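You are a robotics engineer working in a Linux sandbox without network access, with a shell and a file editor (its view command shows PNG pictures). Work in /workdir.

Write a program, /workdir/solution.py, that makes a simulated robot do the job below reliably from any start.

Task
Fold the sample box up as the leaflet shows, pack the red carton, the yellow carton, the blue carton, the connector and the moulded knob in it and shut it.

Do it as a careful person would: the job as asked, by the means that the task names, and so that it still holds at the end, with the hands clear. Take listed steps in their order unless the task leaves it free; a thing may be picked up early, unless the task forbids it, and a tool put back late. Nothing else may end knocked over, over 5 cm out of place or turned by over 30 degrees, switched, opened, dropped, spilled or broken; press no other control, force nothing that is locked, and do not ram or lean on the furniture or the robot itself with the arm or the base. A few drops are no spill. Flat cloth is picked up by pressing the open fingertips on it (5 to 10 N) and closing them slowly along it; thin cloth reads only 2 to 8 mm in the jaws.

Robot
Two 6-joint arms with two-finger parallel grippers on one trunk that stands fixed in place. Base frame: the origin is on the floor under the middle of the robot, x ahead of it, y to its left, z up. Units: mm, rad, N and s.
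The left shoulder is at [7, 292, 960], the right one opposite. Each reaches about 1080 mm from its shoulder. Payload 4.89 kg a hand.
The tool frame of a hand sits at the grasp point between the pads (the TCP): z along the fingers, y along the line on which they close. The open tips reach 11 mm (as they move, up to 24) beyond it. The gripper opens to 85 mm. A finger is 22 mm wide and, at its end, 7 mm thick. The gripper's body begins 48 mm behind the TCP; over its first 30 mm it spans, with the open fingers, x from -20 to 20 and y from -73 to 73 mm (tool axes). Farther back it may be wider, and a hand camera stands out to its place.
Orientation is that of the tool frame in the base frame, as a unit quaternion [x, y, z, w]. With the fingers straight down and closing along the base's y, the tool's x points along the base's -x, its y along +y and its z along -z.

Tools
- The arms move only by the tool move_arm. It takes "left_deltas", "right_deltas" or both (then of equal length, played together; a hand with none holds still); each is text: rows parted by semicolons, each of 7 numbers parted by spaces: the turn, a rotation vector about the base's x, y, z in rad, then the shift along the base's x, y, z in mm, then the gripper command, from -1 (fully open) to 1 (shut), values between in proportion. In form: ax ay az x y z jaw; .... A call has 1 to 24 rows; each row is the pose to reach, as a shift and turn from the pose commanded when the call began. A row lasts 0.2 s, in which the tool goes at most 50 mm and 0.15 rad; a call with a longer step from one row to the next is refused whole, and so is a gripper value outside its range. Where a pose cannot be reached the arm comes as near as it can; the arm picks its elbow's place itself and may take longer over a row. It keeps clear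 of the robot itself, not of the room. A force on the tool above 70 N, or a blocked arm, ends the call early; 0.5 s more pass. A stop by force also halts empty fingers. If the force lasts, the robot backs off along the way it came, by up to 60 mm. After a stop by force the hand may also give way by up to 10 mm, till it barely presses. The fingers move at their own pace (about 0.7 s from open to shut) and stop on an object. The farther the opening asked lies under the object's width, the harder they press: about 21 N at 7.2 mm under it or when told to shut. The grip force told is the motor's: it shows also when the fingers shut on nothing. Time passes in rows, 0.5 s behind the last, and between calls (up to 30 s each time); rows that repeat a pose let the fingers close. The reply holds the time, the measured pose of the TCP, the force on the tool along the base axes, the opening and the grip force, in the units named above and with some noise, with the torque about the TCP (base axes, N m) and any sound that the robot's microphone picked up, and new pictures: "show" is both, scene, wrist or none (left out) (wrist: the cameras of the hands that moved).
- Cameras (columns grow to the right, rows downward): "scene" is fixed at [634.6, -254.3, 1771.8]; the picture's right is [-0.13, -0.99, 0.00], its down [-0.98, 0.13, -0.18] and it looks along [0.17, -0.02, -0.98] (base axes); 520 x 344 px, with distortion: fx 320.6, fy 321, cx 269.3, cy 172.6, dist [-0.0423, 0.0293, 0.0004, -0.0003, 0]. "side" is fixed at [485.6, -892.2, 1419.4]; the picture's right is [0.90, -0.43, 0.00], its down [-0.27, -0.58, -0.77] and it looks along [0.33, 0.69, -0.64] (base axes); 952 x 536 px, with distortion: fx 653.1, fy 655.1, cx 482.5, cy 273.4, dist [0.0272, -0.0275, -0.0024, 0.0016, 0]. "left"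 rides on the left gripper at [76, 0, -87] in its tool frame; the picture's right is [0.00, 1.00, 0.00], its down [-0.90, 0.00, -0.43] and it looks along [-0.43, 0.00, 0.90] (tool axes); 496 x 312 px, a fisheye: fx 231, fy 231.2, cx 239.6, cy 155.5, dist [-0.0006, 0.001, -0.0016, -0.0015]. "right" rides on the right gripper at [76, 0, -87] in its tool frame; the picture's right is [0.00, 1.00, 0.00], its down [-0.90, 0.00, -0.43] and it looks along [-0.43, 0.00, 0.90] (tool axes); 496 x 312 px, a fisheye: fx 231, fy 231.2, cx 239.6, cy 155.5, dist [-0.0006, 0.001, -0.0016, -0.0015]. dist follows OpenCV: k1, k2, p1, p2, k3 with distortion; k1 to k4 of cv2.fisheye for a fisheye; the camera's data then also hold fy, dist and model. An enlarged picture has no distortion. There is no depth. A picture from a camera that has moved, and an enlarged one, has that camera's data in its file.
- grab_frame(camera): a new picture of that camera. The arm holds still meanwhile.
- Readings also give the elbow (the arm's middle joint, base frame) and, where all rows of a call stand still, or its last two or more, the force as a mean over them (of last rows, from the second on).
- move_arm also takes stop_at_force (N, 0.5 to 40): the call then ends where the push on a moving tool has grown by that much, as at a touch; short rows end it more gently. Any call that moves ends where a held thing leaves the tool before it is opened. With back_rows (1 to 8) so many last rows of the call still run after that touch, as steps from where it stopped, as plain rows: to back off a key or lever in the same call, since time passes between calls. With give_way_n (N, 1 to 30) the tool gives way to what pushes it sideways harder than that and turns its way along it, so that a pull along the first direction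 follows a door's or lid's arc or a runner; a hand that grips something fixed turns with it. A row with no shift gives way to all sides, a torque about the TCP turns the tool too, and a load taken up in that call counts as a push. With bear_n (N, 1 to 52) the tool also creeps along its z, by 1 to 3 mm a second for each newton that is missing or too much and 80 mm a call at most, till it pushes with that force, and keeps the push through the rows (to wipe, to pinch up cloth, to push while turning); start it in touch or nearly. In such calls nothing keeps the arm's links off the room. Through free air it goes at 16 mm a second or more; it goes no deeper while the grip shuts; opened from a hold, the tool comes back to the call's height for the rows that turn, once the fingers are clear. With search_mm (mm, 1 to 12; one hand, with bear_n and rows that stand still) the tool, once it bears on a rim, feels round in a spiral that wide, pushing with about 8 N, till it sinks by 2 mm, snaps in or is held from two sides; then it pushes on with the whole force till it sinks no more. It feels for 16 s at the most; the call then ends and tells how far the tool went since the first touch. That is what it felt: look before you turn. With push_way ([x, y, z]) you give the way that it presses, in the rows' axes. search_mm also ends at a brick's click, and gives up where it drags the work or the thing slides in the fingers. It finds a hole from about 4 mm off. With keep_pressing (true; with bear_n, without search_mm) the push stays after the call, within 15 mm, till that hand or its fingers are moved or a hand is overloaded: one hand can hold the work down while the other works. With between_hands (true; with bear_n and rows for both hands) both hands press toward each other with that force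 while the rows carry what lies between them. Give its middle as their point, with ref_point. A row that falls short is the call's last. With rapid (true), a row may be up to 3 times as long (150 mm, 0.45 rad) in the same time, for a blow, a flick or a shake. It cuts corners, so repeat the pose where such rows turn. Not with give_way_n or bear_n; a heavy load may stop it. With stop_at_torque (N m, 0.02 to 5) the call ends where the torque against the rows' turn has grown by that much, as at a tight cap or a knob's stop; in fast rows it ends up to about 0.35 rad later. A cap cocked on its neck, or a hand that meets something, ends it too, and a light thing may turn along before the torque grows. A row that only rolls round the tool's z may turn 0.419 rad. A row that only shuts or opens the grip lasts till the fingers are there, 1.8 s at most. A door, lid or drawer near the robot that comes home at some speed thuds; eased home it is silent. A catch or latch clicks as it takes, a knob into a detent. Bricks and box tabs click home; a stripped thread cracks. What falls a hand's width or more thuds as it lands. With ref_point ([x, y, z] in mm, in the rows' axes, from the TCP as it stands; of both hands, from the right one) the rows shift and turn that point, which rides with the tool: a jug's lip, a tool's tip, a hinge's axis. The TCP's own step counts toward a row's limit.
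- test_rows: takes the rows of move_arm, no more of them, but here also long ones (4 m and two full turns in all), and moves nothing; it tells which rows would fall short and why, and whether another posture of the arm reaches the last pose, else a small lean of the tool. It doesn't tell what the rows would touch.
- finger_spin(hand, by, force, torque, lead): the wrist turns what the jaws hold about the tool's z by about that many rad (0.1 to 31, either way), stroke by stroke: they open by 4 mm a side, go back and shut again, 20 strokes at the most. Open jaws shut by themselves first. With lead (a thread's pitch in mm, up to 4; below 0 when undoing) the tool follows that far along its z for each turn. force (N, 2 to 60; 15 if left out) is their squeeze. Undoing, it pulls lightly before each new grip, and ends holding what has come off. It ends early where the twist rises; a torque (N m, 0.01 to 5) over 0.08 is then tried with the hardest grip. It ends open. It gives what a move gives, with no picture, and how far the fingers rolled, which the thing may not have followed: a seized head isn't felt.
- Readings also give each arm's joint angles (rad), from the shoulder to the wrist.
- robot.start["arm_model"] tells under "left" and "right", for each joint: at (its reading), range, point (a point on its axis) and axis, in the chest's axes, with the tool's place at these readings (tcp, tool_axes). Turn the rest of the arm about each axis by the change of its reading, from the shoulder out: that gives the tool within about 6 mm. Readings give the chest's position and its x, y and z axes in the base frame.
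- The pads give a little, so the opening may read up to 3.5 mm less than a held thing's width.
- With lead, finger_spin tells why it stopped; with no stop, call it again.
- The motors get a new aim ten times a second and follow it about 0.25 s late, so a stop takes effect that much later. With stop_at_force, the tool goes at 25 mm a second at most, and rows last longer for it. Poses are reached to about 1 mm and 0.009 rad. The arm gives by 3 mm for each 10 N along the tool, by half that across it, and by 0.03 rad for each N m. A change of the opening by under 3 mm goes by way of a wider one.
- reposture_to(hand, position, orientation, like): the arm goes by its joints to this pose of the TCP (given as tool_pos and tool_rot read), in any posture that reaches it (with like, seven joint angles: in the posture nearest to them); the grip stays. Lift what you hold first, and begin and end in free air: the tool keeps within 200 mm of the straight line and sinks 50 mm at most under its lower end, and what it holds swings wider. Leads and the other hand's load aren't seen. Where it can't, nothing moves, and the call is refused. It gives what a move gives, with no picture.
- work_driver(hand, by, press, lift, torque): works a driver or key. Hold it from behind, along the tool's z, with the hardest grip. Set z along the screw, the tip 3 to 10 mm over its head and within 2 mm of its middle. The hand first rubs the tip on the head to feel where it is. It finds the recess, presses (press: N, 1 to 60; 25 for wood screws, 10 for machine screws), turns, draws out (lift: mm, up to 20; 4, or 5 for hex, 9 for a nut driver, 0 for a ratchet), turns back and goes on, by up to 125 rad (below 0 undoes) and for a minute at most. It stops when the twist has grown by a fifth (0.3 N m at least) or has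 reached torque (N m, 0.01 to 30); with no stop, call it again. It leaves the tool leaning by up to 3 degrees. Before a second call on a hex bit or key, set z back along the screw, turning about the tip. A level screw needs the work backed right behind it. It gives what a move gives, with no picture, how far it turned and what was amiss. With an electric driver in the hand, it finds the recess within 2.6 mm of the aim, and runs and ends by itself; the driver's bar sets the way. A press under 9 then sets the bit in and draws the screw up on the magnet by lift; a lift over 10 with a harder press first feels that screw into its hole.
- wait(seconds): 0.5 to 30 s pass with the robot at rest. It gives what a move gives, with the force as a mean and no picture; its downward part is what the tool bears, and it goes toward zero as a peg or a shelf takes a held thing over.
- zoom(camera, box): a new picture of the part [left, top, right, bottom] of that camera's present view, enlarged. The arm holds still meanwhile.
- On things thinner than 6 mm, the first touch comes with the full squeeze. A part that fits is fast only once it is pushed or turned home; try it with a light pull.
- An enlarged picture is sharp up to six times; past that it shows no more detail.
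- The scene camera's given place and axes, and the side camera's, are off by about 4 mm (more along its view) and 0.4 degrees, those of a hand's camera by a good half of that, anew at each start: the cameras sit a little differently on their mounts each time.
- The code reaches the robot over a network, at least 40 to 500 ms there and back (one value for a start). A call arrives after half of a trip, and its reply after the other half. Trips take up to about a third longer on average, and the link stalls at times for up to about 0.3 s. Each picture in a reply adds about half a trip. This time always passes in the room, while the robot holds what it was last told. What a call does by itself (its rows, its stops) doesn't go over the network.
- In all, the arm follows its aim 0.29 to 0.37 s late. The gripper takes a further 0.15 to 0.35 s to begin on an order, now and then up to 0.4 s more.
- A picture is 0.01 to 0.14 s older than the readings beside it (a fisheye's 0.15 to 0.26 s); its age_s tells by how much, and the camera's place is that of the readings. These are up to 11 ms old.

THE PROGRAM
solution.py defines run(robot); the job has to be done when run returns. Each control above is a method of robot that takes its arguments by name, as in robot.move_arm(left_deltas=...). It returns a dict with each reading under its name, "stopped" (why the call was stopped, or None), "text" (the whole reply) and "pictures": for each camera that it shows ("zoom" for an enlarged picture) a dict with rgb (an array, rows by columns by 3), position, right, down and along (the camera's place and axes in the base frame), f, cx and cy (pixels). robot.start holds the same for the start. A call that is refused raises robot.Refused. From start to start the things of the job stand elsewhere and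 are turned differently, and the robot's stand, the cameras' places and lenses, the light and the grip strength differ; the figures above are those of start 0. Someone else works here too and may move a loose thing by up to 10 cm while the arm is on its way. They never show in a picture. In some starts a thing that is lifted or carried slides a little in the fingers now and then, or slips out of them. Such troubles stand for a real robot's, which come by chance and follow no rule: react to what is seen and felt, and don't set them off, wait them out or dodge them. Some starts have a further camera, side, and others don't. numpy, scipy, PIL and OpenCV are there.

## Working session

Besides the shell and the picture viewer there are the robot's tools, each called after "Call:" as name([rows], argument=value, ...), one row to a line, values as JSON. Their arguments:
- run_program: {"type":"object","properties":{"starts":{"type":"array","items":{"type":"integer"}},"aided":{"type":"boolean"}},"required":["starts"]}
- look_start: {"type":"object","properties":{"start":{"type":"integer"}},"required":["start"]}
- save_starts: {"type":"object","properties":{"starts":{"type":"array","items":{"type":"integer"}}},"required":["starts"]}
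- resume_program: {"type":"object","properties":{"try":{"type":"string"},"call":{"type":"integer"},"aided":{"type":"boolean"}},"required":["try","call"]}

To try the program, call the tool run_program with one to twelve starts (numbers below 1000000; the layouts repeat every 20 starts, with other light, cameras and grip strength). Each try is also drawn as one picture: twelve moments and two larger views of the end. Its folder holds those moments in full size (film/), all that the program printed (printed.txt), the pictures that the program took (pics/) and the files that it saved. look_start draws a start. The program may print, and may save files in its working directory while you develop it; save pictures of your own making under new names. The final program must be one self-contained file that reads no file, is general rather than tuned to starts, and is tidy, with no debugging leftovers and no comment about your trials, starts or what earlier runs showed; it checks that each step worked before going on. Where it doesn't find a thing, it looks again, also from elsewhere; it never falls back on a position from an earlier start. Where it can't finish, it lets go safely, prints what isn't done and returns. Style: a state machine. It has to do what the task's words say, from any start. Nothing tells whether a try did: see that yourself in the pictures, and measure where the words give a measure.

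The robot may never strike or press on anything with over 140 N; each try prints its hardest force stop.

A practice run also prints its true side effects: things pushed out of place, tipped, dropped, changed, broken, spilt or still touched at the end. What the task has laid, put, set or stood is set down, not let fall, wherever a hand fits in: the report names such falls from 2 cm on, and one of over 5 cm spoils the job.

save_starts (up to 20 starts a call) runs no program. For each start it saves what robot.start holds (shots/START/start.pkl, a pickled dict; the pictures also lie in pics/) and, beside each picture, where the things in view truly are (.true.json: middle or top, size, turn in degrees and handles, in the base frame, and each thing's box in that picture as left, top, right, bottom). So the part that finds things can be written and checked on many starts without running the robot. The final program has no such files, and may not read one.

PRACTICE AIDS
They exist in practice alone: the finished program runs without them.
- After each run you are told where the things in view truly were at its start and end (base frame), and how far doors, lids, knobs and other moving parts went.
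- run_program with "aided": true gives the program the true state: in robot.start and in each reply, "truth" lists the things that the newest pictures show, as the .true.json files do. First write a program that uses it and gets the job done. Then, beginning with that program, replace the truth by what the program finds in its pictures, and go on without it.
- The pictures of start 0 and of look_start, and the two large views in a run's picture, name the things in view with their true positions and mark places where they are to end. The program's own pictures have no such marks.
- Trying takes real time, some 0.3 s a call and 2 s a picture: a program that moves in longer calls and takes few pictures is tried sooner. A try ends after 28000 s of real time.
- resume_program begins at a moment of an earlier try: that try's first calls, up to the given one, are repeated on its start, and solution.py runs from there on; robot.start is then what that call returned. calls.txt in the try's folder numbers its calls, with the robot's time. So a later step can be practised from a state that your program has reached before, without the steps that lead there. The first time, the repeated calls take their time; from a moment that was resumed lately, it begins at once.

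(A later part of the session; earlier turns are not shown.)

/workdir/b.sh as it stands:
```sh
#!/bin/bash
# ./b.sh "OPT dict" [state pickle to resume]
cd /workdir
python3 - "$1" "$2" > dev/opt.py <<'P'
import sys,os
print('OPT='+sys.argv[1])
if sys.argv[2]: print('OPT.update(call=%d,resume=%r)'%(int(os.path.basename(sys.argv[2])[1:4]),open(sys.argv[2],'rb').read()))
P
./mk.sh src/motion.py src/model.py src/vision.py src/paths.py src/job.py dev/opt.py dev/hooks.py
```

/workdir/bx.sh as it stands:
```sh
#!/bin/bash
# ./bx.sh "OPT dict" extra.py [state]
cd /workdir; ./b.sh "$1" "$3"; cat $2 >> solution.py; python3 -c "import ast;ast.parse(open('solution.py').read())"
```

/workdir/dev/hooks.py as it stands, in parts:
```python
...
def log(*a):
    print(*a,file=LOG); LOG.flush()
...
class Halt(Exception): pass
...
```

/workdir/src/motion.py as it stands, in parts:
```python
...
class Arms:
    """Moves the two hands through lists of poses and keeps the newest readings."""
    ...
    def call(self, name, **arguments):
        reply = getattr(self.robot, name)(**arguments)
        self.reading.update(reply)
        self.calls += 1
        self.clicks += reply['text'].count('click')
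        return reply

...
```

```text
start 214: the program ran to its end; ended at 712 s after 235 calls; force stops 0; side effects: none; picture: runs/047_start214/film.png
truly, at the start (base frame, mm): sample box middle [822.0, -230.0, 741.0], turned -36.0 degrees; red carton middle [698.0, -441.0, 748.0], turned -159.0 degrees; sample box inside top [823.0, -229.0, 743.0], turned -36.0 degrees; yellow carton middle [805.0, -445.0, 748.0], turned -18.0 degrees; blue carton middle [1017.0, -346.0, 748.0], turned -9.0 degrees; connector middle [779.0, 104.0, 748.0], turned -172.0 degrees; moulded knob middle [773.0, 42.0, 748.0], turned -132.0 degrees; sample box inner wall middle [745.0, -337.0, 741.0], turned to 0.0 degrees (shut 90.0, open 0.0); sample box wall top middle [758.0, -318.0, 741.0], turned to 0.0 degrees (shut 90.0, open 0.0); sample box left back ear middle [786.0, -99.0, 741.0], turned to 0.0 degrees (shut 90.0, open 0.0); sample box left side middle [736.0, -167.0, 741.0], turned to 0.0 degrees (shut 90.0, open 0.0); sample box left front ear middle [685.0, -237.0, 741.0], turned to 0.0 degrees (shut 90.0, open 0.0); sample box front wall middle [772.0, -299.0, 741.0], turned to -0.0 degrees (shut 90.0, open 0.0); sample box left lid wing middle [842.0, -38.0, 741.0], turned to 0.0 degrees (shut 90.0, open 0.0)
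truly, at the end (base frame, mm): sample box middle [758.0, -170.0, 741.0], turned 89.0 degrees; red carton middle [739.0, -120.0, 751.0], turned -93.0 degrees; sample box inside top [756.0, -170.0, 743.0], turned 89.0 degrees; yellow carton middle [739.0, -170.0, 751.0], turned 88.0 degrees; blue carton middle [738.0, -220.0, 751.0], turned 89.0 degrees; connector middle [783.0, -141.0, 751.0], turned -92.0 degrees; moulded knob middle [782.0, -211.0, 751.0], turned -160.0 degrees; sample box right lid wing middle [754.0, -87.0, 767.0], turned to 87.3 degrees (shut 90.0, open 0.0); sample box left lid wing middle [751.0, -251.0, 767.0], turned to 91.4 degrees (shut 90.0, open 0.0); sample box right back ear middle [698.0, -105.0, 762.0], turned to 89.3 degrees (shut 90.0, open 0.0); sample box right side middle [759.0, -83.0, 762.0], turned to 89.6 degrees (shut 90.0, open 0.0); sample box left side middle [756.0, -256.0, 762.0], turned to 89.6 degrees (shut 90.0, open 0.0); sample box left back ear middle [696.0, -232.0, 762.0], turned to 89.3 degrees (shut 90.0, open 0.0); sample box lid middle [751.0, -170.0, 782.0], turned to 93.8 degrees (shut 90.0, open 0.0); sample box back wall middle [692.0, -169.0, 762.0], turned to 86.9 degrees (shut 90.0, open 0.0); sample box right front ear middle [820.0, -110.0, 762.0], turned to 89.5 degrees (shut 90.0, open 0.0)
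truly, parts that move: sample box inner wall turns from 90 (shut) to 0 (open) degrees: 0 at the start, 0 to 109.8 on the way, 95.6 at the end; sample box wall top turns from 90 (shut) to 0 (open) degrees: 0 at the start, 0 to 90 on the way, 83.4 at the end; sample box left back ear turns from 90 (shut) to 0 (open) degrees: 0 at the start, -8.9 to 141.5 on the way, 89.3 at the end; sample box left side turns from 90 (shut) to 0 (open) degrees: 0 at the start, -0.2 to 138.6 on the way, 89.6 at the end; sample box left front ear turns from 90 (shut) to 0 (open) degrees: 0 at the start, -9 to 141.1 on the way, 89.5 at the end; sample box front wall turns from 90 (shut) to 0 (open) degrees: -0 at the start, -0.1 to 91.5 on the way, 89.3 at the end; sample box left lid wing turns from 90 (shut) to 0 (open) degrees: 0 at the start, 0 to 157.8 on the way, 91.4 at the end; sample box back wall turns from 90 (shut) to 0 (open) degrees: 0 at the start, -0.2 to 90.6 on the way, 86.9 at the end
Trouble in packing the things: the moulded knob has moved
The box is folded, packed and shut.

start 215: the program ran to its end; ended at 658 s after 240 calls; force stops 0; side effects: none; picture: runs/047_start215/film.png
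truly, at the start (base frame, mm): sample box middle [799.0, -242.0, 741.0], turned -119.0 degrees; red carton middle [737.0, -418.0, 748.0], turned -24.0 degrees; sample box inside top [800.0, -243.0, 743.0], turned -119.0 degrees; yellow carton middle [652.0, -357.0, 748.0], turned 73.0 degrees; blue carton middle [840.0, -514.0, 748.0], turned 97.0 degrees; connector middle [834.0, -25.0, 748.0], turned -126.0 degrees; moulded knob middle [708.0, -45.0, 748.0], turned -101.0 degrees; sample box right front ear middle [671.0, -293.0, 741.0], turned to -0.0 degrees (shut 90.0, open 0.0); sample box inner wall middle [684.0, -177.0, 741.0], turned to 0.0 degrees (shut 90.0, open 0.0); sample box right side middle [747.0, -335.0, 741.0], turned to 0.0 degrees (shut 90.0, open 0.0); sample box left front ear middle [776.0, -106.0, 741.0], turned to -0.0 degrees (shut 90.0, open 0.0); sample box wall top middle [704.0, -189.0, 741.0], turned to -0.0 degrees (shut 90.0, open 0.0); sample box front wall middle [725.0, -201.0, 741.0], turned to -0.0 degrees (shut 90.0, open 0.0); sample box right back ear middle [820.0, -376.0, 741.0], turned to 0.0 degrees (shut 90.0, open 0.0)
truly, at the end (base frame, mm): sample box middle [755.0, -173.0, 741.0], turned 90.0 degrees; red carton middle [734.0, -122.0, 751.0], turned 90.0 degrees; sample box inside top [753.0, -173.0, 743.0], turned 90.0 degrees; yellow carton middle [734.0, -171.0, 751.0], turned 90.0 degrees; blue carton middle [734.0, -222.0, 751.0], turned -90.0 degrees; connector middle [778.0, -143.0, 751.0], turned -89.0 degrees; moulded knob middle [778.0, -213.0, 751.0], turned -131.0 degrees; sample box left lid wing middle [749.0, -255.0, 765.0], turned to 89.5 degrees (shut 90.0, open 0.0); sample box right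 lid wing middle [750.0, -90.0, 765.0], turned to 88.9 degrees (shut 90.0, open 0.0); sample box left side middle [754.0, -259.0, 762.0], turned to 89.7 degrees (shut 90.0, open 0.0); sample box left back ear middle [693.0, -235.0, 762.0], turned to 89.3 degrees (shut 90.0, open 0.0); sample box right side middle [755.0, -86.0, 762.0], turned to 89.7 degrees (shut 90.0, open 0.0); sample box right back ear middle [694.0, -109.0, 762.0], turned to 89.3 degrees (shut 90.0, open 0.0); sample box lid middle [748.0, -172.0, 780.0], turned to 95.5 degrees (shut 90.0, open 0.0); sample box back wall middle [690.0, -172.0, 762.0], turned to 87.1 degrees (shut 90.0, open 0.0); sample box left front ear middle [815.0, -234.0, 762.0], turned to 89.5 degrees (shut 90.0, open 0.0)
truly, parts that move: sample box right front ear turns from 90 (shut) to 0 (open) degrees: -0 at the start, -9.1 to 136.4 on the way, 89.5 at the end; sample box inner wall turns from 90 (shut) to 0 (open) degrees: 0 at the start, 0 to 122.7 on the way, 98.7 at the end; sample box right side turns from 90 (shut) to 0 (open) degrees: 0 at the start, 0 to 138.7 on the way, 89.7 at the end; sample box left front ear turns from 90 (shut) to 0 (open) degrees: -0 at the start, -6.5 to 138.8 on the way, 89.5 at the end; sample box wall top turns from 90 (shut) to 0 (open) degrees: -0 at the start, -0 to 89.4 on the way, 80.2 at the end; sample box front wall turns from 90 (shut) to 0 (open) degrees: -0 at the start, -0.1 to 91.6 on the way, 89.4 at the end; sample box right back ear turns from 90 (shut) to 0 (open) degrees: 0 at the start, -9.1 to 142.2 on the way, 89.3 at the end; sample box back wall turns from 90 (shut) to 0 (open) degrees: -0 at the start, -0.2 to 89.6 on the way, 87.1 at the end
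The box is folded, packed and shut.

start 216: the program ran to its end; ended at 616 s after 224 calls; force stops 0; side effects: none; picture: runs/047_start216/film.png
truly, at the start (base frame, mm): sample box middle [775.0, -209.0, 741.0], turned -97.0 degrees; red carton middle [843.0, -492.0, 748.0], turned 126.0 degrees; sample box inside top [777.0, -209.0, 743.0], turned -97.0 degrees; yellow carton middle [684.0, -392.0, 748.0], turned -104.0 degrees; blue carton middle [861.0, -414.0, 748.0], turned 7.0 degrees; connector middle [717.0, 12.0, 748.0], turned -41.0 degrees; moulded knob middle [923.0, -58.0, 748.0], turned 165.0 degrees; sample box left front ear middle [703.0, -92.0, 741.0], turned to -0.0 degrees (shut 90.0, open 0.0); sample box right front ear middle [677.0, -305.0, 741.0], turned to -0.0 degrees (shut 90.0, open 0.0); sample box left side middle [788.0, -102.0, 741.0], turned to 0.0 degrees (shut 90.0, open 0.0); sample box inner wall middle [644.0, -193.0, 741.0], turned to 0.0 degrees (shut 90.0, open 0.0); sample box wall top middle [668.0, -196.0, 741.0], turned to -0.0 degrees (shut 90.0, open 0.0); sample box front wall middle [691.0, -199.0, 741.0], turned to -0.0 degrees (shut 90.0, open 0.0); sample box right side middle [762.0, -315.0, 741.0], turned to 0.0 degrees (shut 90.0, open 0.0); sample box left back ear middle [872.0, -113.0, 741.0], turned to 0.0 degrees (shut 90.0, open 0.0); spacer sleeve middle [863.0, 264.0, 756.0], turned -90.0 degrees
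truly, at the end (base frame, mm): sample box middle [764.0, -168.0, 741.0], turned 90.0 degrees; red carton middle [745.0, -121.0, 751.0], turned -92.0 degrees; sample box inside top [763.0, -168.0, 743.0], turned 90.0 degrees; yellow carton middle [745.0, -169.0, 751.0], turned -90.0 degrees; blue carton middle [747.0, -217.0, 751.0], turned 90.0 degrees; connector middle [789.0, -137.0, 751.0], turned 89.0 degrees; moulded knob middle [786.0, -208.0, 751.0], turned 132.0 degrees; sample box left lid wing middle [759.0, -251.0, 766.0], turned to 89.0 degrees (shut 90.0, open 0.0); sample box right lid wing middle [760.0, -86.0, 766.0], turned to 88.1 degrees (shut 90.0, open 0.0); sample box right back ear middle [704.0, -105.0, 762.0], turned to 89.3 degrees (shut 90.0, open 0.0); sample box left back ear middle [703.0, -231.0, 762.0], turned to 89.3 degrees (shut 90.0, open 0.0); sample box left side middle [764.0, -255.0, 762.0], turned to 89.5 degrees (shut 90.0, open 0.0); sample box right side middle [765.0, -82.0, 762.0], turned to 89.5 degrees (shut 90.0, open 0.0); sample box lid middle [757.0, -168.0, 781.0], turned to 94.6 degrees (shut 90.0, open 0.0); sample box back wall middle [699.0, -168.0, 762.0], turned to 87.0 degrees (shut 90.0, open 0.0); sample box left front ear middle [825.0, -230.0, 762.0], turned to 89.5 degrees (shut 90.0, open 0.0)
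truly, parts that move: sample box left front ear turns from 90 (shut) to 0 (open) degrees: -0 at the start, -4.2 to 141.8 on the way, 89.5 at the end; sample box right front ear turns from 90 (shut) to 0 (open) degrees: -0 at the start, -14.5 to 140.5 on the way, 89.5 at the end; sample box left side turns from 90 (shut) to 0 (open) degrees: 0 at the start, -0.2 to 136.3 on the way, 89.5 at the end; sample box inner wall turns from 90 (shut) to 0 (open) degrees: 0 at the start, 0 to 109.7 on the way, 95.6 at the end; sample box wall top turns from 90 (shut) to 0 (open) degrees: -0 at the start, -0 to 90.1 on the way, 83.3 at the end; sample box front wall turns from 90 (shut) to 0 (open) degrees: -0 at the start, -0.1 to 91.5 on the way, 89.3 at the end; sample box right side turns from 90 (shut) to 0 (open) degrees: 0 at the start, -0.1 to 141.2 on the way, 89.5 at the end; sample box left back ear turns from 90 (shut) to 0 (open) degrees: 0 at the start, -4.2 to 144.1 on the way, 89.3 at the end
The box is folded, packed and shut.

start 218: the program ran to its end; ended at 666 s after 224 calls; force stops 0; side effects: none; picture: runs/047_start218/film.png
truly, at the start (base frame, mm): sample box middle [761.0, -170.0, 741.0], turned -80.0 degrees; red carton middle [827.0, -418.0, 748.0], turned 134.0 degrees; sample box inside top [763.0, -170.0, 743.0], turned -80.0 degrees; yellow carton middle [730.0, -435.0, 748.0], turned -158.0 degrees; blue carton middle [920.0, -506.0, 748.0], turned -55.0 degrees; connector middle [756.0, 82.0, 748.0], turned 128.0 degrees; moulded knob middle [640.0, 8.0, 748.0], turned -28.0 degrees; sample box left front ear middle [657.0, -81.0, 741.0], turned to -0.0 degrees (shut 90.0, open 0.0); sample box right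 front ear middle [696.0, -291.0, 741.0], turned to -0.0 degrees (shut 90.0, open 0.0); sample box left side middle [741.0, -65.0, 741.0], turned to 0.0 degrees (shut 90.0, open 0.0); sample box inner wall middle [631.0, -194.0, 741.0], turned to 0.0 degrees (shut 90.0, open 0.0); sample box wall top middle [654.0, -190.0, 741.0], turned to -0.0 degrees (shut 90.0, open 0.0); sample box front wall middle [678.0, -186.0, 741.0], turned to -0.0 degrees (shut 90.0, open 0.0); sample box left back ear middle [824.0, -50.0, 741.0], turned to 0.0 degrees (shut 90.0, open 0.0); sample box right side middle [780.0, -276.0, 741.0], turned to 0.0 degrees (shut 90.0, open 0.0); sample box back wall middle [844.0, -155.0, 741.0], turned to -0.0 degrees (shut 90.0, open 0.0)
truly, at the end (base frame, mm): sample box middle [760.0, -169.0, 741.0], turned 89.0 degrees; red carton middle [737.0, -119.0, 751.0], turned -94.0 degrees; sample box inside top [758.0, -169.0, 743.0], turned 89.0 degrees; yellow carton middle [737.0, -168.0, 751.0], turned -88.0 degrees; blue carton middle [738.0, -219.0, 751.0], turned 90.0 degrees; connector middle [781.0, -142.0, 751.0], turned -91.0 degrees; moulded knob middle [783.0, -206.0, 751.0], turned -59.0 degrees; sample box left lid wing middle [753.0, -251.0, 765.0], turned to 88.3 degrees (shut 90.0, open 0.0); sample box left side middle [758.0, -255.0, 762.0], turned to 89.5 degrees (shut 90.0, open 0.0); sample box right lid wing middle [756.0, -87.0, 765.0], turned to 92.0 degrees (shut 90.0, open 0.0); sample box right back ear middle [700.0, -105.0, 762.0], turned to 89.7 degrees (shut 90.0, open 0.0); sample box left back ear middle [698.0, -231.0, 762.0], turned to 89.6 degrees (shut 90.0, open 0.0); sample box right side middle [761.0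, -82.0, 762.0], turned to 89.5 degrees (shut 90.0, open 0.0); sample box lid middle [753.0, -169.0, 780.0], turned to 95.2 degrees (shut 90.0, open 0.0); sample box back wall middle [694.0, -168.0, 762.0], turned to 87.1 degrees (shut 90.0, open 0.0); sample box left front ear middle [820.0, -231.0, 762.0], turned to 89.5 degrees (shut 90.0, open 0.0)
truly, parts that move: sample box left front ear turns from 90 (shut) to 0 (open) degrees: -0 at the start, -0.1 to 137.9 on the way, 89.5 at the end; sample box right front ear turns from 90 (shut) to 0 (open) degrees: -0 at the start, -10.3 to 137.6 on the way, 89.5 at the end; sample box left side turns from 90 (shut) to 0 (open) degrees: 0 at the start, -0.1 to 134.2 on the way, 89.5 at the end; sample box inner wall turns from 90 (shut) to 0 (open) degrees: 0 at the start, 0 to 122.1 on the way, 98.4 at the end; sample box wall top turns from 90 (shut) to 0 (open) degrees: -0 at the start, -0 to 89.9 on the way, 80.4 at the end; sample box front wall turns from 90 (shut) to 0 (open) degrees: -0 at the start, -0.3 to 91.6 on the way, 89.4 at the end; sample box left back ear turns from 90 (shut) to 0 (open) degrees: 0 at the start, -0.1 to 143.3 on the way, 89.6 at the end; sample box right side turns from 90 (shut) to 0 (open) degrees: 0 at the start, -0.1 to 139.2 on the way, 89.5 at the end
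The box is folded, packed and shut.

start 219: the program ran to its end; ended at 647 s after 222 calls; force stops 0; side effects: none; picture: runs/047_start219/film.png
truly, at the start (base frame, mm): sample box middle [759.0, -222.0, 741.0], turned -117.0 degrees; red carton middle [872.0, -517.0, 748.0], turned 36.0 degrees; sample box inside top [761.0, -223.0, 743.0], turned -117.0 degrees; yellow carton middle [784.0, -484.0, 748.0], turned -94.0 degrees; blue carton middle [972.0, -502.0, 748.0], turned -1.0 degrees; connector middle [912.0, -39.0, 748.0], turned -151.0 degrees; moulded knob middle [832.0, -61.0, 748.0], turned -173.0 degrees; sample box left front ear middle [731.0, -88.0, 741.0], turned to -0.0 degrees (shut 90.0, open 0.0); sample box inner wall middle [642.0, -162.0, 741.0], turned to 0.0 degrees (shut 90.0, open 0.0); sample box wall top middle [662.0, -173.0, 741.0], turned to -0.0 degrees (shut 90.0, open 0.0); sample box front wall middle [684.0, -184.0, 741.0], turned to -0.0 degrees (shut 90.0, open 0.0); sample box left side middle [808.0, -127.0, 741.0], turned to 0.0 degrees (shut 90.0, open 0.0); sample box right front ear middle [634.0, -278.0, 741.0], turned to -0.0 degrees (shut 90.0, open 0.0); sample box right side middle [711.0, -318.0, 741.0], turned to 0.0 degrees (shut 90.0, open 0.0); spacer sleeve middle [863.0, 214.0, 756.0], turned -90.0 degrees; black thumb nut middle [812.0, 264.0, 754.0], turned 180.0 degrees
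truly, at the end (base frame, mm): sample box middle [754.0, -170.0, 741.0], turned 89.0 degrees; red carton middle [734.0, -122.0, 751.0], turned 89.0 degrees; sample box inside top [752.0, -170.0, 743.0], turned 89.0 degrees; yellow carton middle [733.0, -169.0, 751.0], turned 89.0 degrees; blue carton middle [733.0, -218.0, 751.0], turned 90.0 degrees; connector middle [776.0, -142.0, 751.0], turned -91.0 degrees; moulded knob middle [775.0, -210.0, 751.0], turned 156.0 degrees; sample box left lid wing middle [748.0, -252.0, 765.0], turned to 92.0 degrees (shut 90.0, open 0.0); sample box right lid wing middle [749.0, -88.0, 765.0], turned to 87.6 degrees (shut 90.0, open 0.0); sample box left side middle [753.0, -257.0, 762.0], turned to 89.5 degrees (shut 90.0, open 0.0); sample box right side middle [754.0, -84.0, 762.0], turned to 89.5 degrees (shut 90.0, open 0.0); sample box left back ear middle [692.0, -233.0, 762.0], turned to 89.3 degrees (shut 90.0, open 0.0); sample box right back ear middle [693.0, -106.0, 762.0], turned to 89.3 degrees (shut 90.0, open 0.0); sample box lid middle [747.0, -170.0, 780.0], turned to 94.9 degrees (shut 90.0, open 0.0); sample box left front ear middle [814.0, -232.0, 762.0], turned to 89.5 degrees (shut 90.0, open 0.0); sample box back wall middle [688.0, -170.0, 762.0], turned to 87.0 degrees (shut 90.0, open 0.0)
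truly, parts that move: sample box left front ear turns from 90 (shut) to 0 (open) degrees: -0 at the start, -3.5 to 138.9 on the way, 89.5 at the end; sample box inner wall turns from 90 (shut) to 0 (open) degrees: 0 at the start, 0 to 111.5 on the way, 96.5 at the end; sample box wall top turns from 90 (shut) to 0 (open) degrees: -0 at the start, -0 to 89.9 on the way, 82.3 at the end; sample box front wall turns from 90 (shut) to 0 (open) degrees: -0 at the start, -0.7 to 90.7 on the way, 89.3 at the end; sample box left side turns from 90 (shut) to 0 (open) degrees: 0 at the start, -0.2 to 136 on the way, 89.5 at the end; sample box right front ear turns from 90 (shut) to 0 (open) degrees: -0 at the start, -12.4 to 137.3 on the way, 89.5 at the end; sample box right side turns from 90 (shut) to 0 (open) degrees: 0 at the start, -0.1 to 140.2 on the way, 89.5 at the end; sample box back wall turns from 90 (shut) to 0 (open) degrees: -0 at the start, -0.2 to 90.6 on the way, 87 at the end
The box is folded, packed and shut.

start 220: the program ran to its end; ended at 658 s after 231 calls; force stops 0; side effects: none; picture: runs/047_start220/film.png
truly, at the start (base frame, mm): sample box middle [735.0, -280.0, 741.0], turned -48.0 degrees; red carton middle [841.0, -471.0, 748.0], turned -70.0 degrees; sample box inside top [736.0, -279.0, 743.0], turned -48.0 degrees; yellow carton middle [671.0, -488.0, 748.0], turned -176.0 degrees; blue carton middle [935.0, -546.0, 748.0], turned 10.0 degrees; connector middle [775.0, 39.0, 748.0], turned 12.0 degrees; moulded knob middle [749.0, -26.0, 748.0], turned -133.0 degrees; sample box left lid wing middle [794.0, -96.0, 741.0], turned to 0.0 degrees (shut 90.0, open 0.0); sample box left back ear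 middle [726.0, -145.0, 741.0], turned to 0.0 degrees (shut 90.0, open 0.0); black thumb nut middle [812.0, 264.0, 754.0], turned -180.0 degrees; spacer sleeve middle [863.0, 214.0, 756.0], turned -90.0 degrees; sample box inner wall middle [637.0, -369.0, 741.0], turned to 0.0 degrees (shut 90.0, open 0.0); sample box wall top middle [654.0, -353.0, 741.0], turned to -0.0 degrees (shut 90.0, open 0.0); sample box left side middle [663.0, -201.0, 741.0], turned to 0.0 degrees (shut 90.0, open 0.0); spacer sleeve middle [863.0, 268.0, 756.0], turned -90.0 degrees; sample box front wall middle [672.0, -337.0, 741.0], turned to -0.0 degrees (shut 90.0, open 0.0)
truly, at the end (base frame, mm): sample box middle [759.0, -169.0, 741.0], turned 90.0 degrees; red carton middle [741.0, -120.0, 751.0], turned 90.0 degrees; sample box inside top [758.0, -169.0, 743.0], turned 90.0 degrees; yellow carton middle [740.0, -172.0, 751.0], turned -90.0 degrees; blue carton middle [739.0, -220.0, 751.0], turned 90.0 degrees; connector middle [783.0, -145.0, 751.0], turned 90.0 degrees; moulded knob middle [782.0, -210.0, 751.0], turned -163.0 degrees; sample box left lid wing middle [755.0, -251.0, 764.0], turned to 90.6 degrees (shut 90.0, open 0.0); sample box left side middle [759.0, -256.0, 762.0], turned to 89.7 degrees (shut 90.0, open 0.0); sample box left back ear middle [698.0, -232.0, 762.0], turned to 89.4 degrees (shut 90.0, open 0.0); sample box right lid wing middle [756.0, -87.0, 764.0], turned to 88.4 degrees (shut 90.0, open 0.0); sample box right side middle [760.0, -83.0, 762.0], turned to 89.5 degrees (shut 90.0, open 0.0); sample box right back ear middle [699.0, -106.0, 762.0], turned to 89.4 degrees (shut 90.0, open 0.0); sample box lid middle [754.0, -169.0, 779.0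], turned to 94.4 degrees (shut 90.0, open 0.0); sample box back wall middle [695.0, -169.0, 762.0], turned to 88.8 degrees (shut 90.0, open 0.0); sample box left front ear middle [820.0, -231.0, 762.0], turned to 89.5 degrees (shut 90.0, open 0.0)
truly, parts that move: sample box left lid wing turns from 90 (shut) to 0 (open) degrees: 0 at the start, 0 to 157.4 on the way, 90.6 at the end; sample box left back ear turns from 90 (shut) to 0 (open) degrees: 0 at the start, -6.2 to 141.4 on the way, 89.4 at the end; sample box inner wall turns from 90 (shut) to 0 (open) degrees: 0 at the start, 0 to 122.1 on the way, 99 at the end; sample box wall top turns from 90 (shut) to 0 (open) degrees: -0 at the start, -0 to 89.7 on the way, 79.8 at the end; sample box left side turns from 90 (shut) to 0 (open) degrees: 0 at the start, -0.2 to 137.3 on the way, 89.7 at the end; sample box front wall turns from 90 (shut) to 0 (open) degrees: -0 at the start, -0.5 to 91.6 on the way, 89.4 at the end; sample box left front ear turns from 90 (shut) to 0 (open) degrees: -0 at the start, -6.2 to 141.7 on the way, 89.5 at the end; sample box right front ear turns from 90 (shut) to 0 (open) degrees: -0 at the start, -11.4 to 136.4 on the way, 89.5 at the end
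The box is folded, packed and shut.
```

```bash
cd /workdir; cp -r src src_047; grep -B12 -A12 "SETBACK" runs/047_start212/log.txt | cut -c1-230 | head -60; grep -B16 -A22 "SETBACK" runs/047_start213/log.txt | cut -c1-230
```

```text
## 11 search v11 scene q0.44 connector [775.8  20.4 739.3] size (46, 18, 17) 
## 11 search v12 left q0.00 connector none
## 11 search v13 right q0.03 connector [619.8 106.9 739.3] size (46, 18, 17) 
## 11 search v14 scene q0.86 moulded knob [896.3 -25.6 739.3] size (32, 32, 16) 
## 11 search v15 left q0.78 moulded knob [896.3 -24.6 739.3] size (32, 32, 16) 
## 11 search v16 right q0.21 moulded knob [ 750.2 -427.5  739.3] size (32, 32, 16) 
## ---- call 11 t31 make_room edge [ 591.2 -260.5  739.3] -90.0 (np.float64(-362.0), np.float64(344.0))
12 move t 39.3 l p[ 890.7 -170.7  796. ] F[-0.8 -0.4  0.2] w0.0 q6 -73 r p[ 849.  -378.8  794.7] F[ 1.  -0.3 -0.6] w0.1 q6 -85  | 
## 12 guard v17 gain -2203 ok true shift 
13 move t 40.9 l p[ 891.1 -169.9  749. ] F[0.3 0.1 0.5] w0.0 q6 -74 r p[ 849.7 -377.5  752.4] F[-0.4  0.5 -0.3] w0.1 q6 -85  | 
14 move t 43.0 l p[ 891.1 -170.4  745.2] F[-5.2  3.2 19.8] w0.0 q6 -74 r p[ 849.7 -377.6  742.3] F[-4.6 -0.6 18.9] w0.1 q6 -85  | 
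15 move t 48.3 l p[ 751.7 -107.   746.5] F[-1.7 -0.2  3.6] w0.0 q6 -65 r p[ 684.8 -293.3  742.9] F[ 0.4 -0.9  1. ] w0.1 q6 -92 stopped in row 23 (right hand): the force on the tool passed its limit at 70 N (the readings are from a
## SETBACK Setback('stopped in row 23 (right hand): the force on the tool passed its limit at 70 N (the readings are from after the stop); the commanded pose is now the measured one') [1648, 1085, 1105, 252]
16 move t 49.8 l p[737.3 -93.5 784.8] F[ 0.3  0.  -0.2] w0.0 q6 -65  stops so far: 1, the hardest at 70 N | 
17 move t 51.3 r p[ 684.6 -293.4  788.3] F[ 0.3  0.5 -0.4] w0.1 q6 -92  stops so far: 1, the hardest at 70 N | 
18 move t 52.6 l p[736.9 -93.1 848.2] F[ 1.3 -0.1 -0.8] w0.0 q6 -65 r p[ 683.9 -292.4  849.6] F[ 0.6 -0.2  0. ] w0.1 q6 -92  stops so far: 1, the hardest at 70 N | 
## ---- call 18 t53 make_room edge [ 591.2 -260.5  739.3] -90.0 (np.float64(-362.0), np.float64(344.0))
19 move t 55.8 l p[685.4 -84.2 795.6] F[ 0.5 -0.5  0.6] w0.0 q6 -61 r p[ 685.3 -294.3  793.9] F[-0.3  0.3  0.5] w0.1 q6 -91  stops so far: 1, the hardest at 70 N | 
## 19 guard v18 gain 620 MOVED true shift 
## SETBACK Setback('the box seems to have moved') [1648, 1085, 1101, 978]
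20 move t 57.6 l p[685.1 -83.4 841.4] F[-0.3 -0.4  0.8] w0.0 q6 -61  stops so far: 1, the hardest at 70 N | 
21 move t 59.1 r p[ 684.9 -295.6  839.3] F[-0.7  0.2  1.3] w0.1 q6 -91  stops so far: 1, the hardest at 70 N | 
22 move t 60.2 l p[685.6 -83.1 850.3] F[ 0.  -0.6  0.3] w0.0 q6 -61 r p[ 685.4 -295.   850.3] F[0.  0.1 0.2] w0.1 q6 -91  stops so far: 1, the hardest at 70 N | 
## ---- call 22 t60 make_room edge [ 591.2 -260.5  739.3] -90.0 (np.float64(-362.0), np.float64(344.0))
23 move t 62.6 l p[686.2 -82.5 795.3] F[ 0.4 -0.6  0. ] w0.0 q6 -61 r p[ 684.8 -293.9  793.9] F[0.2 0.6 0.3] w0.1 q6 -91  stops so far: 1, the hardest at 70 N | 
## 23 guard v19 gain 644 MOVED true shift 
24 move t 64.2 l p[685.6 -84.1 749.8] F[-0.1 -0.2  0. ] w0.0 q6 -60 r p[ 685.7 -296.9  748.3] F[-0.8 -0.3 -0.5] w0.1 q6 -91  stops so far: 1, the hardest at 70 N | 
25 move t 66.3 l p[685.2 -83.9 742.3] F[-4.3  3.3 20.3] w0.0 q6 -60 r p[ 685.8 -296.9  742.5] F[-5.2 -0.1 20.3] w0.1 q6 -91  stops so far: 1, the hardest at 70 N | 
26 move t 67.6 l p[685.2 -83.9 742.3] F[-4.5  3.6 21.5] w0.0 q6 -60 r p[ 685.9 -296.9  742.5] F[-4.3 -0.1 18. ] w0.1 q6 -91  stops so far: 1, the hardest at 70 N | 
27 move t 69.1 l p[686.1 -83.4 830.6] F[ 0.2 -0.6  0. ] w0.0 q6 -60 r p[ 684.6 -295.3  832.2] F[ 0.1 -0.1  0.4] w0.1 q6 -91  stops so far: 1, the hardest at 70 N | 
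## ---- call 27 t69 sides
28 move t 71.4 l p[612.2 -80.9 900. ] F[ 0.7  0.2 -0.3] w0.0 q6 -39 r p[ 615.1 -298.6  898.9] F[-0.5  0.4 -0.5] w0.1 q6 -72  stops so far: 1, the hardest at 70 N | 
## ---- call 121 t358 back_wall
122 move t 361.8 l p[ 404.8  148.1 1069.7] F[-0.1  0.4 -0.2] w0.1 q6 20 r p[ 821.5 -195.7  801.7] F[0.8 0.9 0.6] w25.6 q6 -83  | 
## 122 guard v41 gain -2765 ok true shift 
123 move t 364.6 r p[ 821.1 -193.4  765. ] F[0.6 0.  1. ] w9.6 q6 -84  | 
124 move t 366.6 r p[ 734.8 -191.5  766.4] F[ 0.   0.3 -0.7] w9.6 q6 -82  | 
125 move t 369.0 r p[ 734.8 -191.5  766.6] F[ 0.  -0.1 -0.3] w26.5 q6 -82  | 
126 move t 370.3 r p[ 735.3 -191.1  851.3] F[-0.8 -0.7 -0.7] w26.5 q6 -82  | 
## ---- call 126 t370 back_wall
127 move t 373.9 l p[546.4 -84.9 900.4] F[ 0.8  0.1 -0.1] w0.1 q6 -35 r p[ 542.9 -299.4  898.8] F[ 0.4  0.3 -0.9] w0.0 q6 -71  | 
## 127 look v42 q0.69 at [ 675.3 -191.3  739.7] 89.9 | seen Ls89 Rs89 LF89 RF89 LB80 RB80 fw89 wt89 iw89 tk45 Lw93 Rw88 cpu0.2
128 move t 378.6 l p[556.2 -73.5 799.5] F[-0.4 -0.3  0.5] w0.1 q6 -21 r p[ 678.9 -213.3  795.2] F[-0.6 -1.  -0.2] w0.0 q6 -157  | 
## 128 guard v43 gain -605 ok true shift 
129 move t 380.3 r p[ 681.  -211.6  748.8] F[0.  0.1 0. ] w0.0 q6 -157  | 
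130 move t 382.4 r p[ 681.3 -211.8  745.5] F[-11.8  -0.9  39.9] w0.0 q6 -157  | 
131 move t 385.2 l p[ 569.9 -129.1  696.3] F[ 0.5 -0.6 -0.6] w0.1 q6 -17  | 
132 move t 388.5 l p[ 582.9 -128.1  764.2] F[-2.2  1.1 -1.7] w0.1 q6 -21 stopped in row 14 (right hand): the force on the tool passed its limit at 70 N (the readings are from after the stop); the commanded pose is now the m stops 
## SETBACK Setback('stopped in row 14 (right hand): the force on the tool passed its limit at 70 N (the readings are from after the stop); the commanded pose is now the measured one') [1648, 1305, 252]
133 move t 390.9 l p[564.6 -96.  789.1] F[-0.7 -0.4 -0.6] w0.1 q6 -22  stops so far: 1, the hardest at 70 N | 
134 move t 392.3 r p[ 692.5 -229.1  785.7] F[ 0.1 -0.4 -0.3] w0.0 q6 -158  stops so far: 1, the hardest at 70 N | 
135 move t 394.0 l p[565.4 -96.3 928.1] F[ 0.5 -0.6  0.4] w0.1 q6 -22 r p[ 691.4 -228.   927.1] F[ 0.4  0.7 -0.2] w0.0 q6 -158  stops so far: 1, the hardest at 70 N | 
## ---- call 135 t394 back_wall
136 move t 398.0 l p[577.2 -83.7 930.3] F[-1.  -0.4  0. ] w0.1 q6 -37 r p[ 579.4 -299.2  930.2] F[ 0.1 -0.4 -0.3] w0.0 q6 -71  stops so far: 1, the hardest at 70 N | 
## 136 look v44 q0.50 at [ 697.7 -204.2  739.7] 84.0 | seen Ls89 Rs89 LF89 RF89 LB80 RB80 fw89 wt89 iw89 bw25 tk45 Lw93 Rw88 cpu2.7
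137 move t 404.6 l p[ 403.9  146.6 1071.4] F[0.  1.2 0.2] w0.1 q6 21 r p[ 756.1 -209.8  803.8] F[ 0.   0.  -1.1] w26.5 q6 -78  stops so far: 1, the hardest at 70 N | 
## 137 guard v45 gain -2598 ok true shift 
138 move t 407.3 r p[ 758.6 -211.2  765.4] F[-0.3  0.7  0.4] w9.5 q6 -78  stops so far: 1, the hardest at 70 N | 
139 move t 408.8 r p[ 735.8 -194.   765.3] F[ 0.7 -0.3  2. ] w9.5 q6 -82  stops so far: 1, the hardest at 70 N | 
140 move t 411.4 r p[ 735.6 -193.8  764.3] F[ 0.4  0.7 -0.9] w26.2 q6 -82  stops so far: 1, the hardest at 70 N | 
141 move t 412.9 r p[ 736.2 -192.2  881.3] F[0.5 0.3 0.7] w26.2 q6 -82  stops so far: 1, the hardest at 70 N | 
## ---- call 141 t413 back_wall
142 move t 416.5 l p[558.7 -83.9 898.1] F[0.7 0.  0.6] w0.1 q6 -36 r p[ 555.1 -300.9  901.4] F[-0.9 -0.5  0. ] w0.4 q6 -71  stops so far: 1, the hardest at 70 N | 
## 142 look v46 q0.77 at [ 675.8 -193.   739.7] 89.6 | seen Ls89 Rs89 LF89 RF89 LB80 RB80 fw89 wt89 iw89 bw23 tk45 Lw93 Rw88 cpu0.2
143 move t 421.2 l p[552.2 -75.  801.8] F[-0.1 -0.9  0.3] w0.1 q6 -21 r p[ 681.2 -214.5  795.7] F[ 0.3 -0.6 -0.1] w0.4 q6 -157  stops so far: 1, the hardest at 70 N | 
## 143 guard v47 gain -721 ok true shift 
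144 move t 422.9 r p[ 680.5 -214.1  748.4] F[-0.2 -0.3  0.6] w0.4 q6 -157  stops so far: 1, the hardest at 70 N | 
145 move t 425.0 r p[ 680.8 -214.1  745.4] F[-10.2  -2.7  36.1] w0.4 q6 -157  stops so far: 1, the hardest at 70 N | 
146 move t 427.6 l p[ 565.4 -129.1  728. ] F[ 0.1 -0.5  0.5] w0.1 q6 -17  stops so far: 1, the hardest at 70 N | 
147 move t 431.2 l p[ 598.1 -130.3  771.1] F[-2.  -0.3 -3.4] w0.1 q6 -23  stops so far: 1, the hardest at 70 N | 
148 wait t 434.9 l p[ 598.2 -129.5  772.1] F[-2.5 -0.9  0.3] w0.1 q6 -23 r p[ 682.7 -213.5  745.6] F[-6.5 -0.3 36.6] w0.4 q6 -157  stops so far: 1, the hardest at 70 N | 
```

```bash
cd /workdir && python3 - <<'E'
import re,glob
for r in ['042_start11','042_start12','042_start13','042_start17']:
    last=None; st=''
    out=[]
    for l in open('runs/%s/log.txt'%r):
        if l.startswith('## ----'): st=l.split()[5]
        m=re.search(r'\| .*wt(\d+) iw(\d+)',l)
        if m and l[0].isdigit():
            if m.groups()!=last and st: out.append('%s@%s:%s/%s'%(st[:5],l.split()[0],*m.groups()))
            last=m.groups()
    print(r,' '.join(out))
E
```

```text
042_start11 front@73:7/6 front@74:20/70 front@75:29/66 front@76:25/97 front@77:26/98 front@78:37/112 front@79:45/123 front@80:57/122 front@81:59/120 front@82:60/120 front@83:60/119 front@85:55/122 front@86:83/97 front@87:86/95 front@88:89/92 front@89:89/91 front@90:88/91 turn_@96:88/93 turn_@99:86/93 back_@133:86/94 back_@134:85/95 back_@136:83/96 shut@224:83/98 shut@226:81/98 shut@230:81/99 shut@231:81/100 shut@232:79/99
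042_start12 front@74:7/6 front@75:31/62 front@76:36/64 front@77:31/96 front@78:37/107 front@79:44/116 front@80:58/122 front@81:59/120 front@82:60/119 front@84:61/119 front@85:54/122 front@86:86/95 front@87:86/94 front@88:89/91 front@89:90/91 front@90:88/91 turn_@96:88/93 turn_@99:86/93 back_@134:86/95 back_@136:84/95 shut@220:84/97 shut@222:82/97 shut@226:82/98 shut@227:82/99 shut@228:80/98 shut@234:80/99
042_start13 front@80:7/6 front@81:29/62 front@82:34/62 front@83:27/94 front@84:32/109 front@85:37/115 front@86:56/122 front@87:59/120 front@88:60/119 front@90:61/119 front@91:57/121 front@92:64/116 front@93:80/101 front@94:89/92 front@95:89/91 front@96:88/91 turn_@102:88/93 turn_@105:86/93 back_@140:86/95 back_@142:84/95 shut@227:84/97 shut@228:83/97 shut@229:82/97 shut@233:82/99 shut@234:81/99 shut@236:80/99
042_start17 front@74:7/6 front@75:60/28 front@76:71/22 front@77:87/28 front@78:89/31 front@79:91/35 front@80:92/61 front@81:86/76 front@82:86/77 front@83:85/78 front@84:85/79 front@87:71/106 front@88:70/108 front@95:69/108 front@97:71/106 front@101:70/106 front@103:51/64 front@104:47/63 front@105:21/96 front@106:17/114 front@107:64/111 front@108:67/112 front@109:68/112 front@114:70/110 front@115:87/94 front@116:89/92 front@117:90/90 front@119:89/90 turn_@125:89/92 turn_@128:87/92 back_@163:87/94 back_@165:85/94 shut@250:85/96 shut@252:83/96 shut@256:83/97 shut@257:83/98 shut@258:82/97
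```

```bash
cd /workdir && ls runs/047_start212 | head -30 | tr '\n' ' '; cat > dev/x2.py <<'E'

_mv=Arms.move
def _move(s,paths,step=44.0,**k):
    if k.get('bear_n') and step==10:
        log('paths',{h:[np.round(p.tip,0).tolist() for p in ps] for h,ps in paths.items()},{h:ps[0].lean for h,ps in paths.items()})
        try: _mv(s,paths,step,show='both',**k)
        finally: log(s.reading['text'][:1500]); s.call('grab_frame',camera='side') if 'side' in s.robot.start['pictures'] else 0
        raise Halt()
    return _mv(s,paths,step,**k)
Arms.move=_move
E
./bx.sh "dict(setbacks=0)" dev/x2.py runs/047_start212/s011_make_room.pkl
```

```text
calls.txt film film.png log.txt pics printed.txt s000_find.pkl s006_calibrate.pkl s011_make_room.pkl s018_make_room.pkl s022_make_room.pkl s027_sides.pkl s033_sides.pkl s041_sides.pkl s047_sides.pkl s055_sides.pkl s056_ears.pkl s066_ears.pkl s077_ears.pkl s078_front_wall.pkl s083_front_wall.pkl s104_front_wall.pkl s105_turn_round.pkl s111_turn_round.pkl s113_lid_flaps.pkl s120_lid_flaps.pkl s128_lid_flaps.pkl s136_lid_flaps.pkl s137_back_wall.pkl s142_back_wall.pkl 
```

Call:
resume_program(try="047_start212", call=11, aided=true)

```text
start 212: the program ran to its end; ended at 49 s after 5 calls; force stops 0; side effects: sb box is still touched; sb box back is still touched; sb box right side is still touched; sb box right back ear is still touched; sb box left side is still touched; sb box left back ear is still touched; picture: runs/048_start212/film.png
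truly, at the start (base frame, mm): sample box middle [787.0, -258.0, 741.0], turned -101.0 degrees; red carton middle [832.0, -524.0, 748.0], turned -10.0 degrees; sample box inside top [789.0, -258.0, 743.0], turned -101.0 degrees; yellow carton middle [920.0, -451.0, 748.0], turned -162.0 degrees; blue carton middle [738.0, -463.0, 748.0], turned 61.0 degrees; connector middle [775.0, 19.0, 748.0], turned 135.0 degrees; moulded knob middle [896.0, -25.0, 748.0], turned -145.0 degrees; black thumb nut middle [812.0, 264.0, 754.0], turned -180.0 degrees; spacer sleeve middle [863.0, 214.0, 756.0], turned -90.0 degrees; sample box left front ear middle [723.0, -136.0, 741.0], turned to -0.0 degrees (shut 90.0, open 0.0); sample box right front ear middle [682.0, -346.0, 741.0], turned to -0.0 degrees (shut 90.0, open 0.0); spacer sleeve middle [863.0, 268.0, 756.0], turned -90.0 degrees; black thumb nut middle [812.0, 326.0, 754.0], turned -180.0 degrees; short brush strip middle [920.0, 240.0, 779.0], turned -90.0 degrees; sample box inner wall middle [658.0, -233.0, 741.0], turned to 0.0 degrees (shut 90.0, open 0.0); sample box left side middle [808.0, -153.0, 741.0], turned to 0.0 degrees (shut 90.0, open 0.0)
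truly, at the end (base frame, mm): sample box middle [607.0, -195.0, 742.0], turned -87.0 degrees; red carton middle [832.0, -524.0, 748.0], turned -10.0 degrees; sample box inside top [609.0, -195.0, 743.0], turned -87.0 degrees; yellow carton middle [920.0, -451.0, 748.0], turned -162.0 degrees; blue carton middle [738.0, -463.0, 748.0], turned 61.0 degrees; connector middle [775.0, 19.0, 748.0], turned 135.0 degrees; moulded knob middle [896.0, -25.0, 748.0], turned -145.0 degrees; sample box right back ear middle [696.0, -298.0, 741.0], turned to 0.2 degrees (shut 90.0, open 0.0); sample box left back ear middle [686.0, -85.0, 742.0], turned to 0.3 degrees (shut 90.0, open 0.0); sample box left side middle [602.0, -88.0, 742.0], turned to -0.2 degrees (shut 90.0, open 0.0); sample box right side middle [612.0, -302.0, 742.0], turned to 0.1 degrees (shut 90.0, open 0.0); sample box back wall middle [692.0, -191.0, 741.0], turned to 0.2 degrees (shut 90.0, open 0.0); sample box right lid wing middle [778.0, -285.0, 742.0], turned to 0.1 degrees (shut 90.0, open 0.0); sample box left lid wing middle [769.0, -91.0, 742.0], turned to 0.1 degrees (shut 90.0, open 0.0); sample box lid middle [771.0, -188.0, 742.0], turned to -0.1 degrees (shut 90.0, open 0.0); sample box left front ear middle [516.0, -92.0, 742.0], turned to 0.2 degrees (shut 90.0, open 0.0)
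truly, parts that move: sample box left front ear turns from 90 (shut) to 0 (open) degrees: -0 at the start, -0 to 0.2 on the way, 0.2 at the end; sample box right front ear turns from 90 (shut) to 0 (open) degrees: -0 at the start, -0 to -0 on the way, -0 at the end; sample box inner wall turns from 90 (shut) to 0 (open) degrees: 0 at the start, 0 to 0 on the way, -0 at the end; sample box left side turns from 90 (shut) to 0 (open) degrees: 0 at the start, -0.2 to 0 on the way, -0.2 at the end; sample box wall top turns from 90 (shut) to 0 (open) degrees: -0 at the start, -0 to -0 on the way, -0 at the end; sample box right side turns from 90 (shut) to 0 (open) degrees: 0 at the start, 0 to 0.1 on the way, 0.1 at the end; sample box front wall turns from 90 (shut) to 0 (open) degrees: -0 at the start, -0 to -0 on the way, -0 at the end; sample box back wall turns from 90 (shut) to 0 (open) degrees: -0 at the start, -0 to 0.2 on the way, 0.2 at the end
```

```bash
cd /workdir && cut -c1-1200 runs/048_start212/log.txt | head -40
```

```text
## ---- call 11 t31 make_room edge [ 591.2 -260.5  739.3] -90.0 (np.float64(-362.0), np.float64(344.0))
12 move t 36.2 l p[ 890.3 -170.   795.3] F[ 0.3 -0.5  0.5] w0.0 q6 -74 r p[ 849.2 -378.9  794.7] F[ 0.   0.2 -0.7] w0.1 q6 -86  | 
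## 12 guard v1 gain -2251 ok true shift [ 0.4 -0.3]
13 move t 37.9 l p[ 891.1 -170.6  749.6] F[ 0.2 -0.1  0.2] w0.0 q6 -74 r p[ 849.4 -377.3  752.5] F[-0.1  0.1  0.9] w0.1 q6 -85  | 
14 move t 40.0 l p[ 891.5 -171.   745.1] F[-2.5  0.7 18.8] w0.0 q6 -74 r p[ 849.4 -377.1  742.4] F[-5.2  0.3 20.5] w0.1 q6 -85  | 
paths {'left': [[870.0, -161.0, 750.0], [849.0, -152.0, 750.0], [828.0, -143.0, 750.0], [808.0, -134.0, 750.0], [787.0, -126.0, 750.0], [766.0, -117.0, 750.0], [746.0, -108.0, 750.0], [725.0, -100.0, 750.0], [704.0, -91.0, 750.0], [683.0, -83.0, 750.0], [663.0, -74.0, 750.0]], 'right': [[833.0, -370.0, 750.0], [817.0, -362.0, 750.0], [801.0, -353.0, 750.0], [785.0, -345.0, 750.0], [768.0, -337.0, 750.0], [752.0, -328.0, 750.0], [736.0, -320.0, 750.0], [720.0, -312.0, 750.0], [703.0, -303.0, 750.0], [687.0, -295.0, 750.0], [671.0, -286.0, 750.0]]} {'left': array([-19. ,  17.7,   0. ]), 'right': array([-0., -0.,  0.])}
15 move t 45.7 l p[ 731.5 -100.3  745.9] F[ 9.  -0.6 21. ] w0.0 q6 -63 r p[ 674.5 -287.6  742.7] F[ 2.1 -5.  20.3] w0.1 q6 -92  | 
16 move t 48.4 l p[668.  -79.7 746. ] F[  9.8 -11.8  20.3] w0.0 q6 -59 r p[ 673.4 -283.   742.5] F[ 0.4  4.8 20.9] w0.1 q6 -92  | 
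t: 48.4
left_tool_pos: [659.8, -72.1, 767.2]
left_tool_rot: [0.676, 0.697, 0.005, 0.241]
left_wrist_force: [9.8, -11.8, 20.3]
left_torque: [-0.25, -0.38, -0.09]
left_gripper_width: 0.0
left_grip_force: 29.9
left_joint angles: [0.473, 0.843, 0.0, 1.63, 2.943, 1.443, -1.037]
left_elbow: [339.5, 269.5, 1241.8]
right_tool_pos: [673.1, -283.2, 766.5]
right_tool_rot: [0.722, -0.692, 0.002, -0.008]
right_wrist_force: [0.4, 4.8, 20.9]
right_torque: [0.08, 0.02, 0.1]
right_gripper_width: 0.1
right_grip_force: 27.5
right_joint angles: [0.0, 0.637, 0.0, 1.787, 2.435, 1.56, -1.613]
right_elbow: [312.1, -413.5, 1303.9]
left joints allow a turn about the tool's z of: [1.92, -4.014]
right joints allow a turn about the tool's z of: [4.538, -1.396]
chest position: [-0.6, 0.0, 959.9]
chest axes: [[1.0, 0.0, 0.0007], [0.0, 1.0, -0.0001], [-0.0007, 0.0001, 1.0]]
## SETBACK Halt() [1649, 1085, 1105, 1678]
Traceback (most recent call last):
  File "solution.py", line 1649, in g
    return f(s)
  File "solution.py", line 1085, in make_room
    self.drag(frames)
    ~~~~~~~~~^^^^^^^^
  File "solution.py", line 1105, in drag
    arms.move({h: path[1:] for h, path in paths.items()}, step=10, bear_n=20, push_way=[0, 0, -1])
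    ~~~~~~~~~^^^^^^^^^^^^^^^^^^^^^^^^^^^^^^^^^^^^^^^^^^^^^^^^^^^^^^^^^^^^^^^^^^^^^^^^^^^^^^^^^^^^^
  File "solution.py", line 1678, in _move
```

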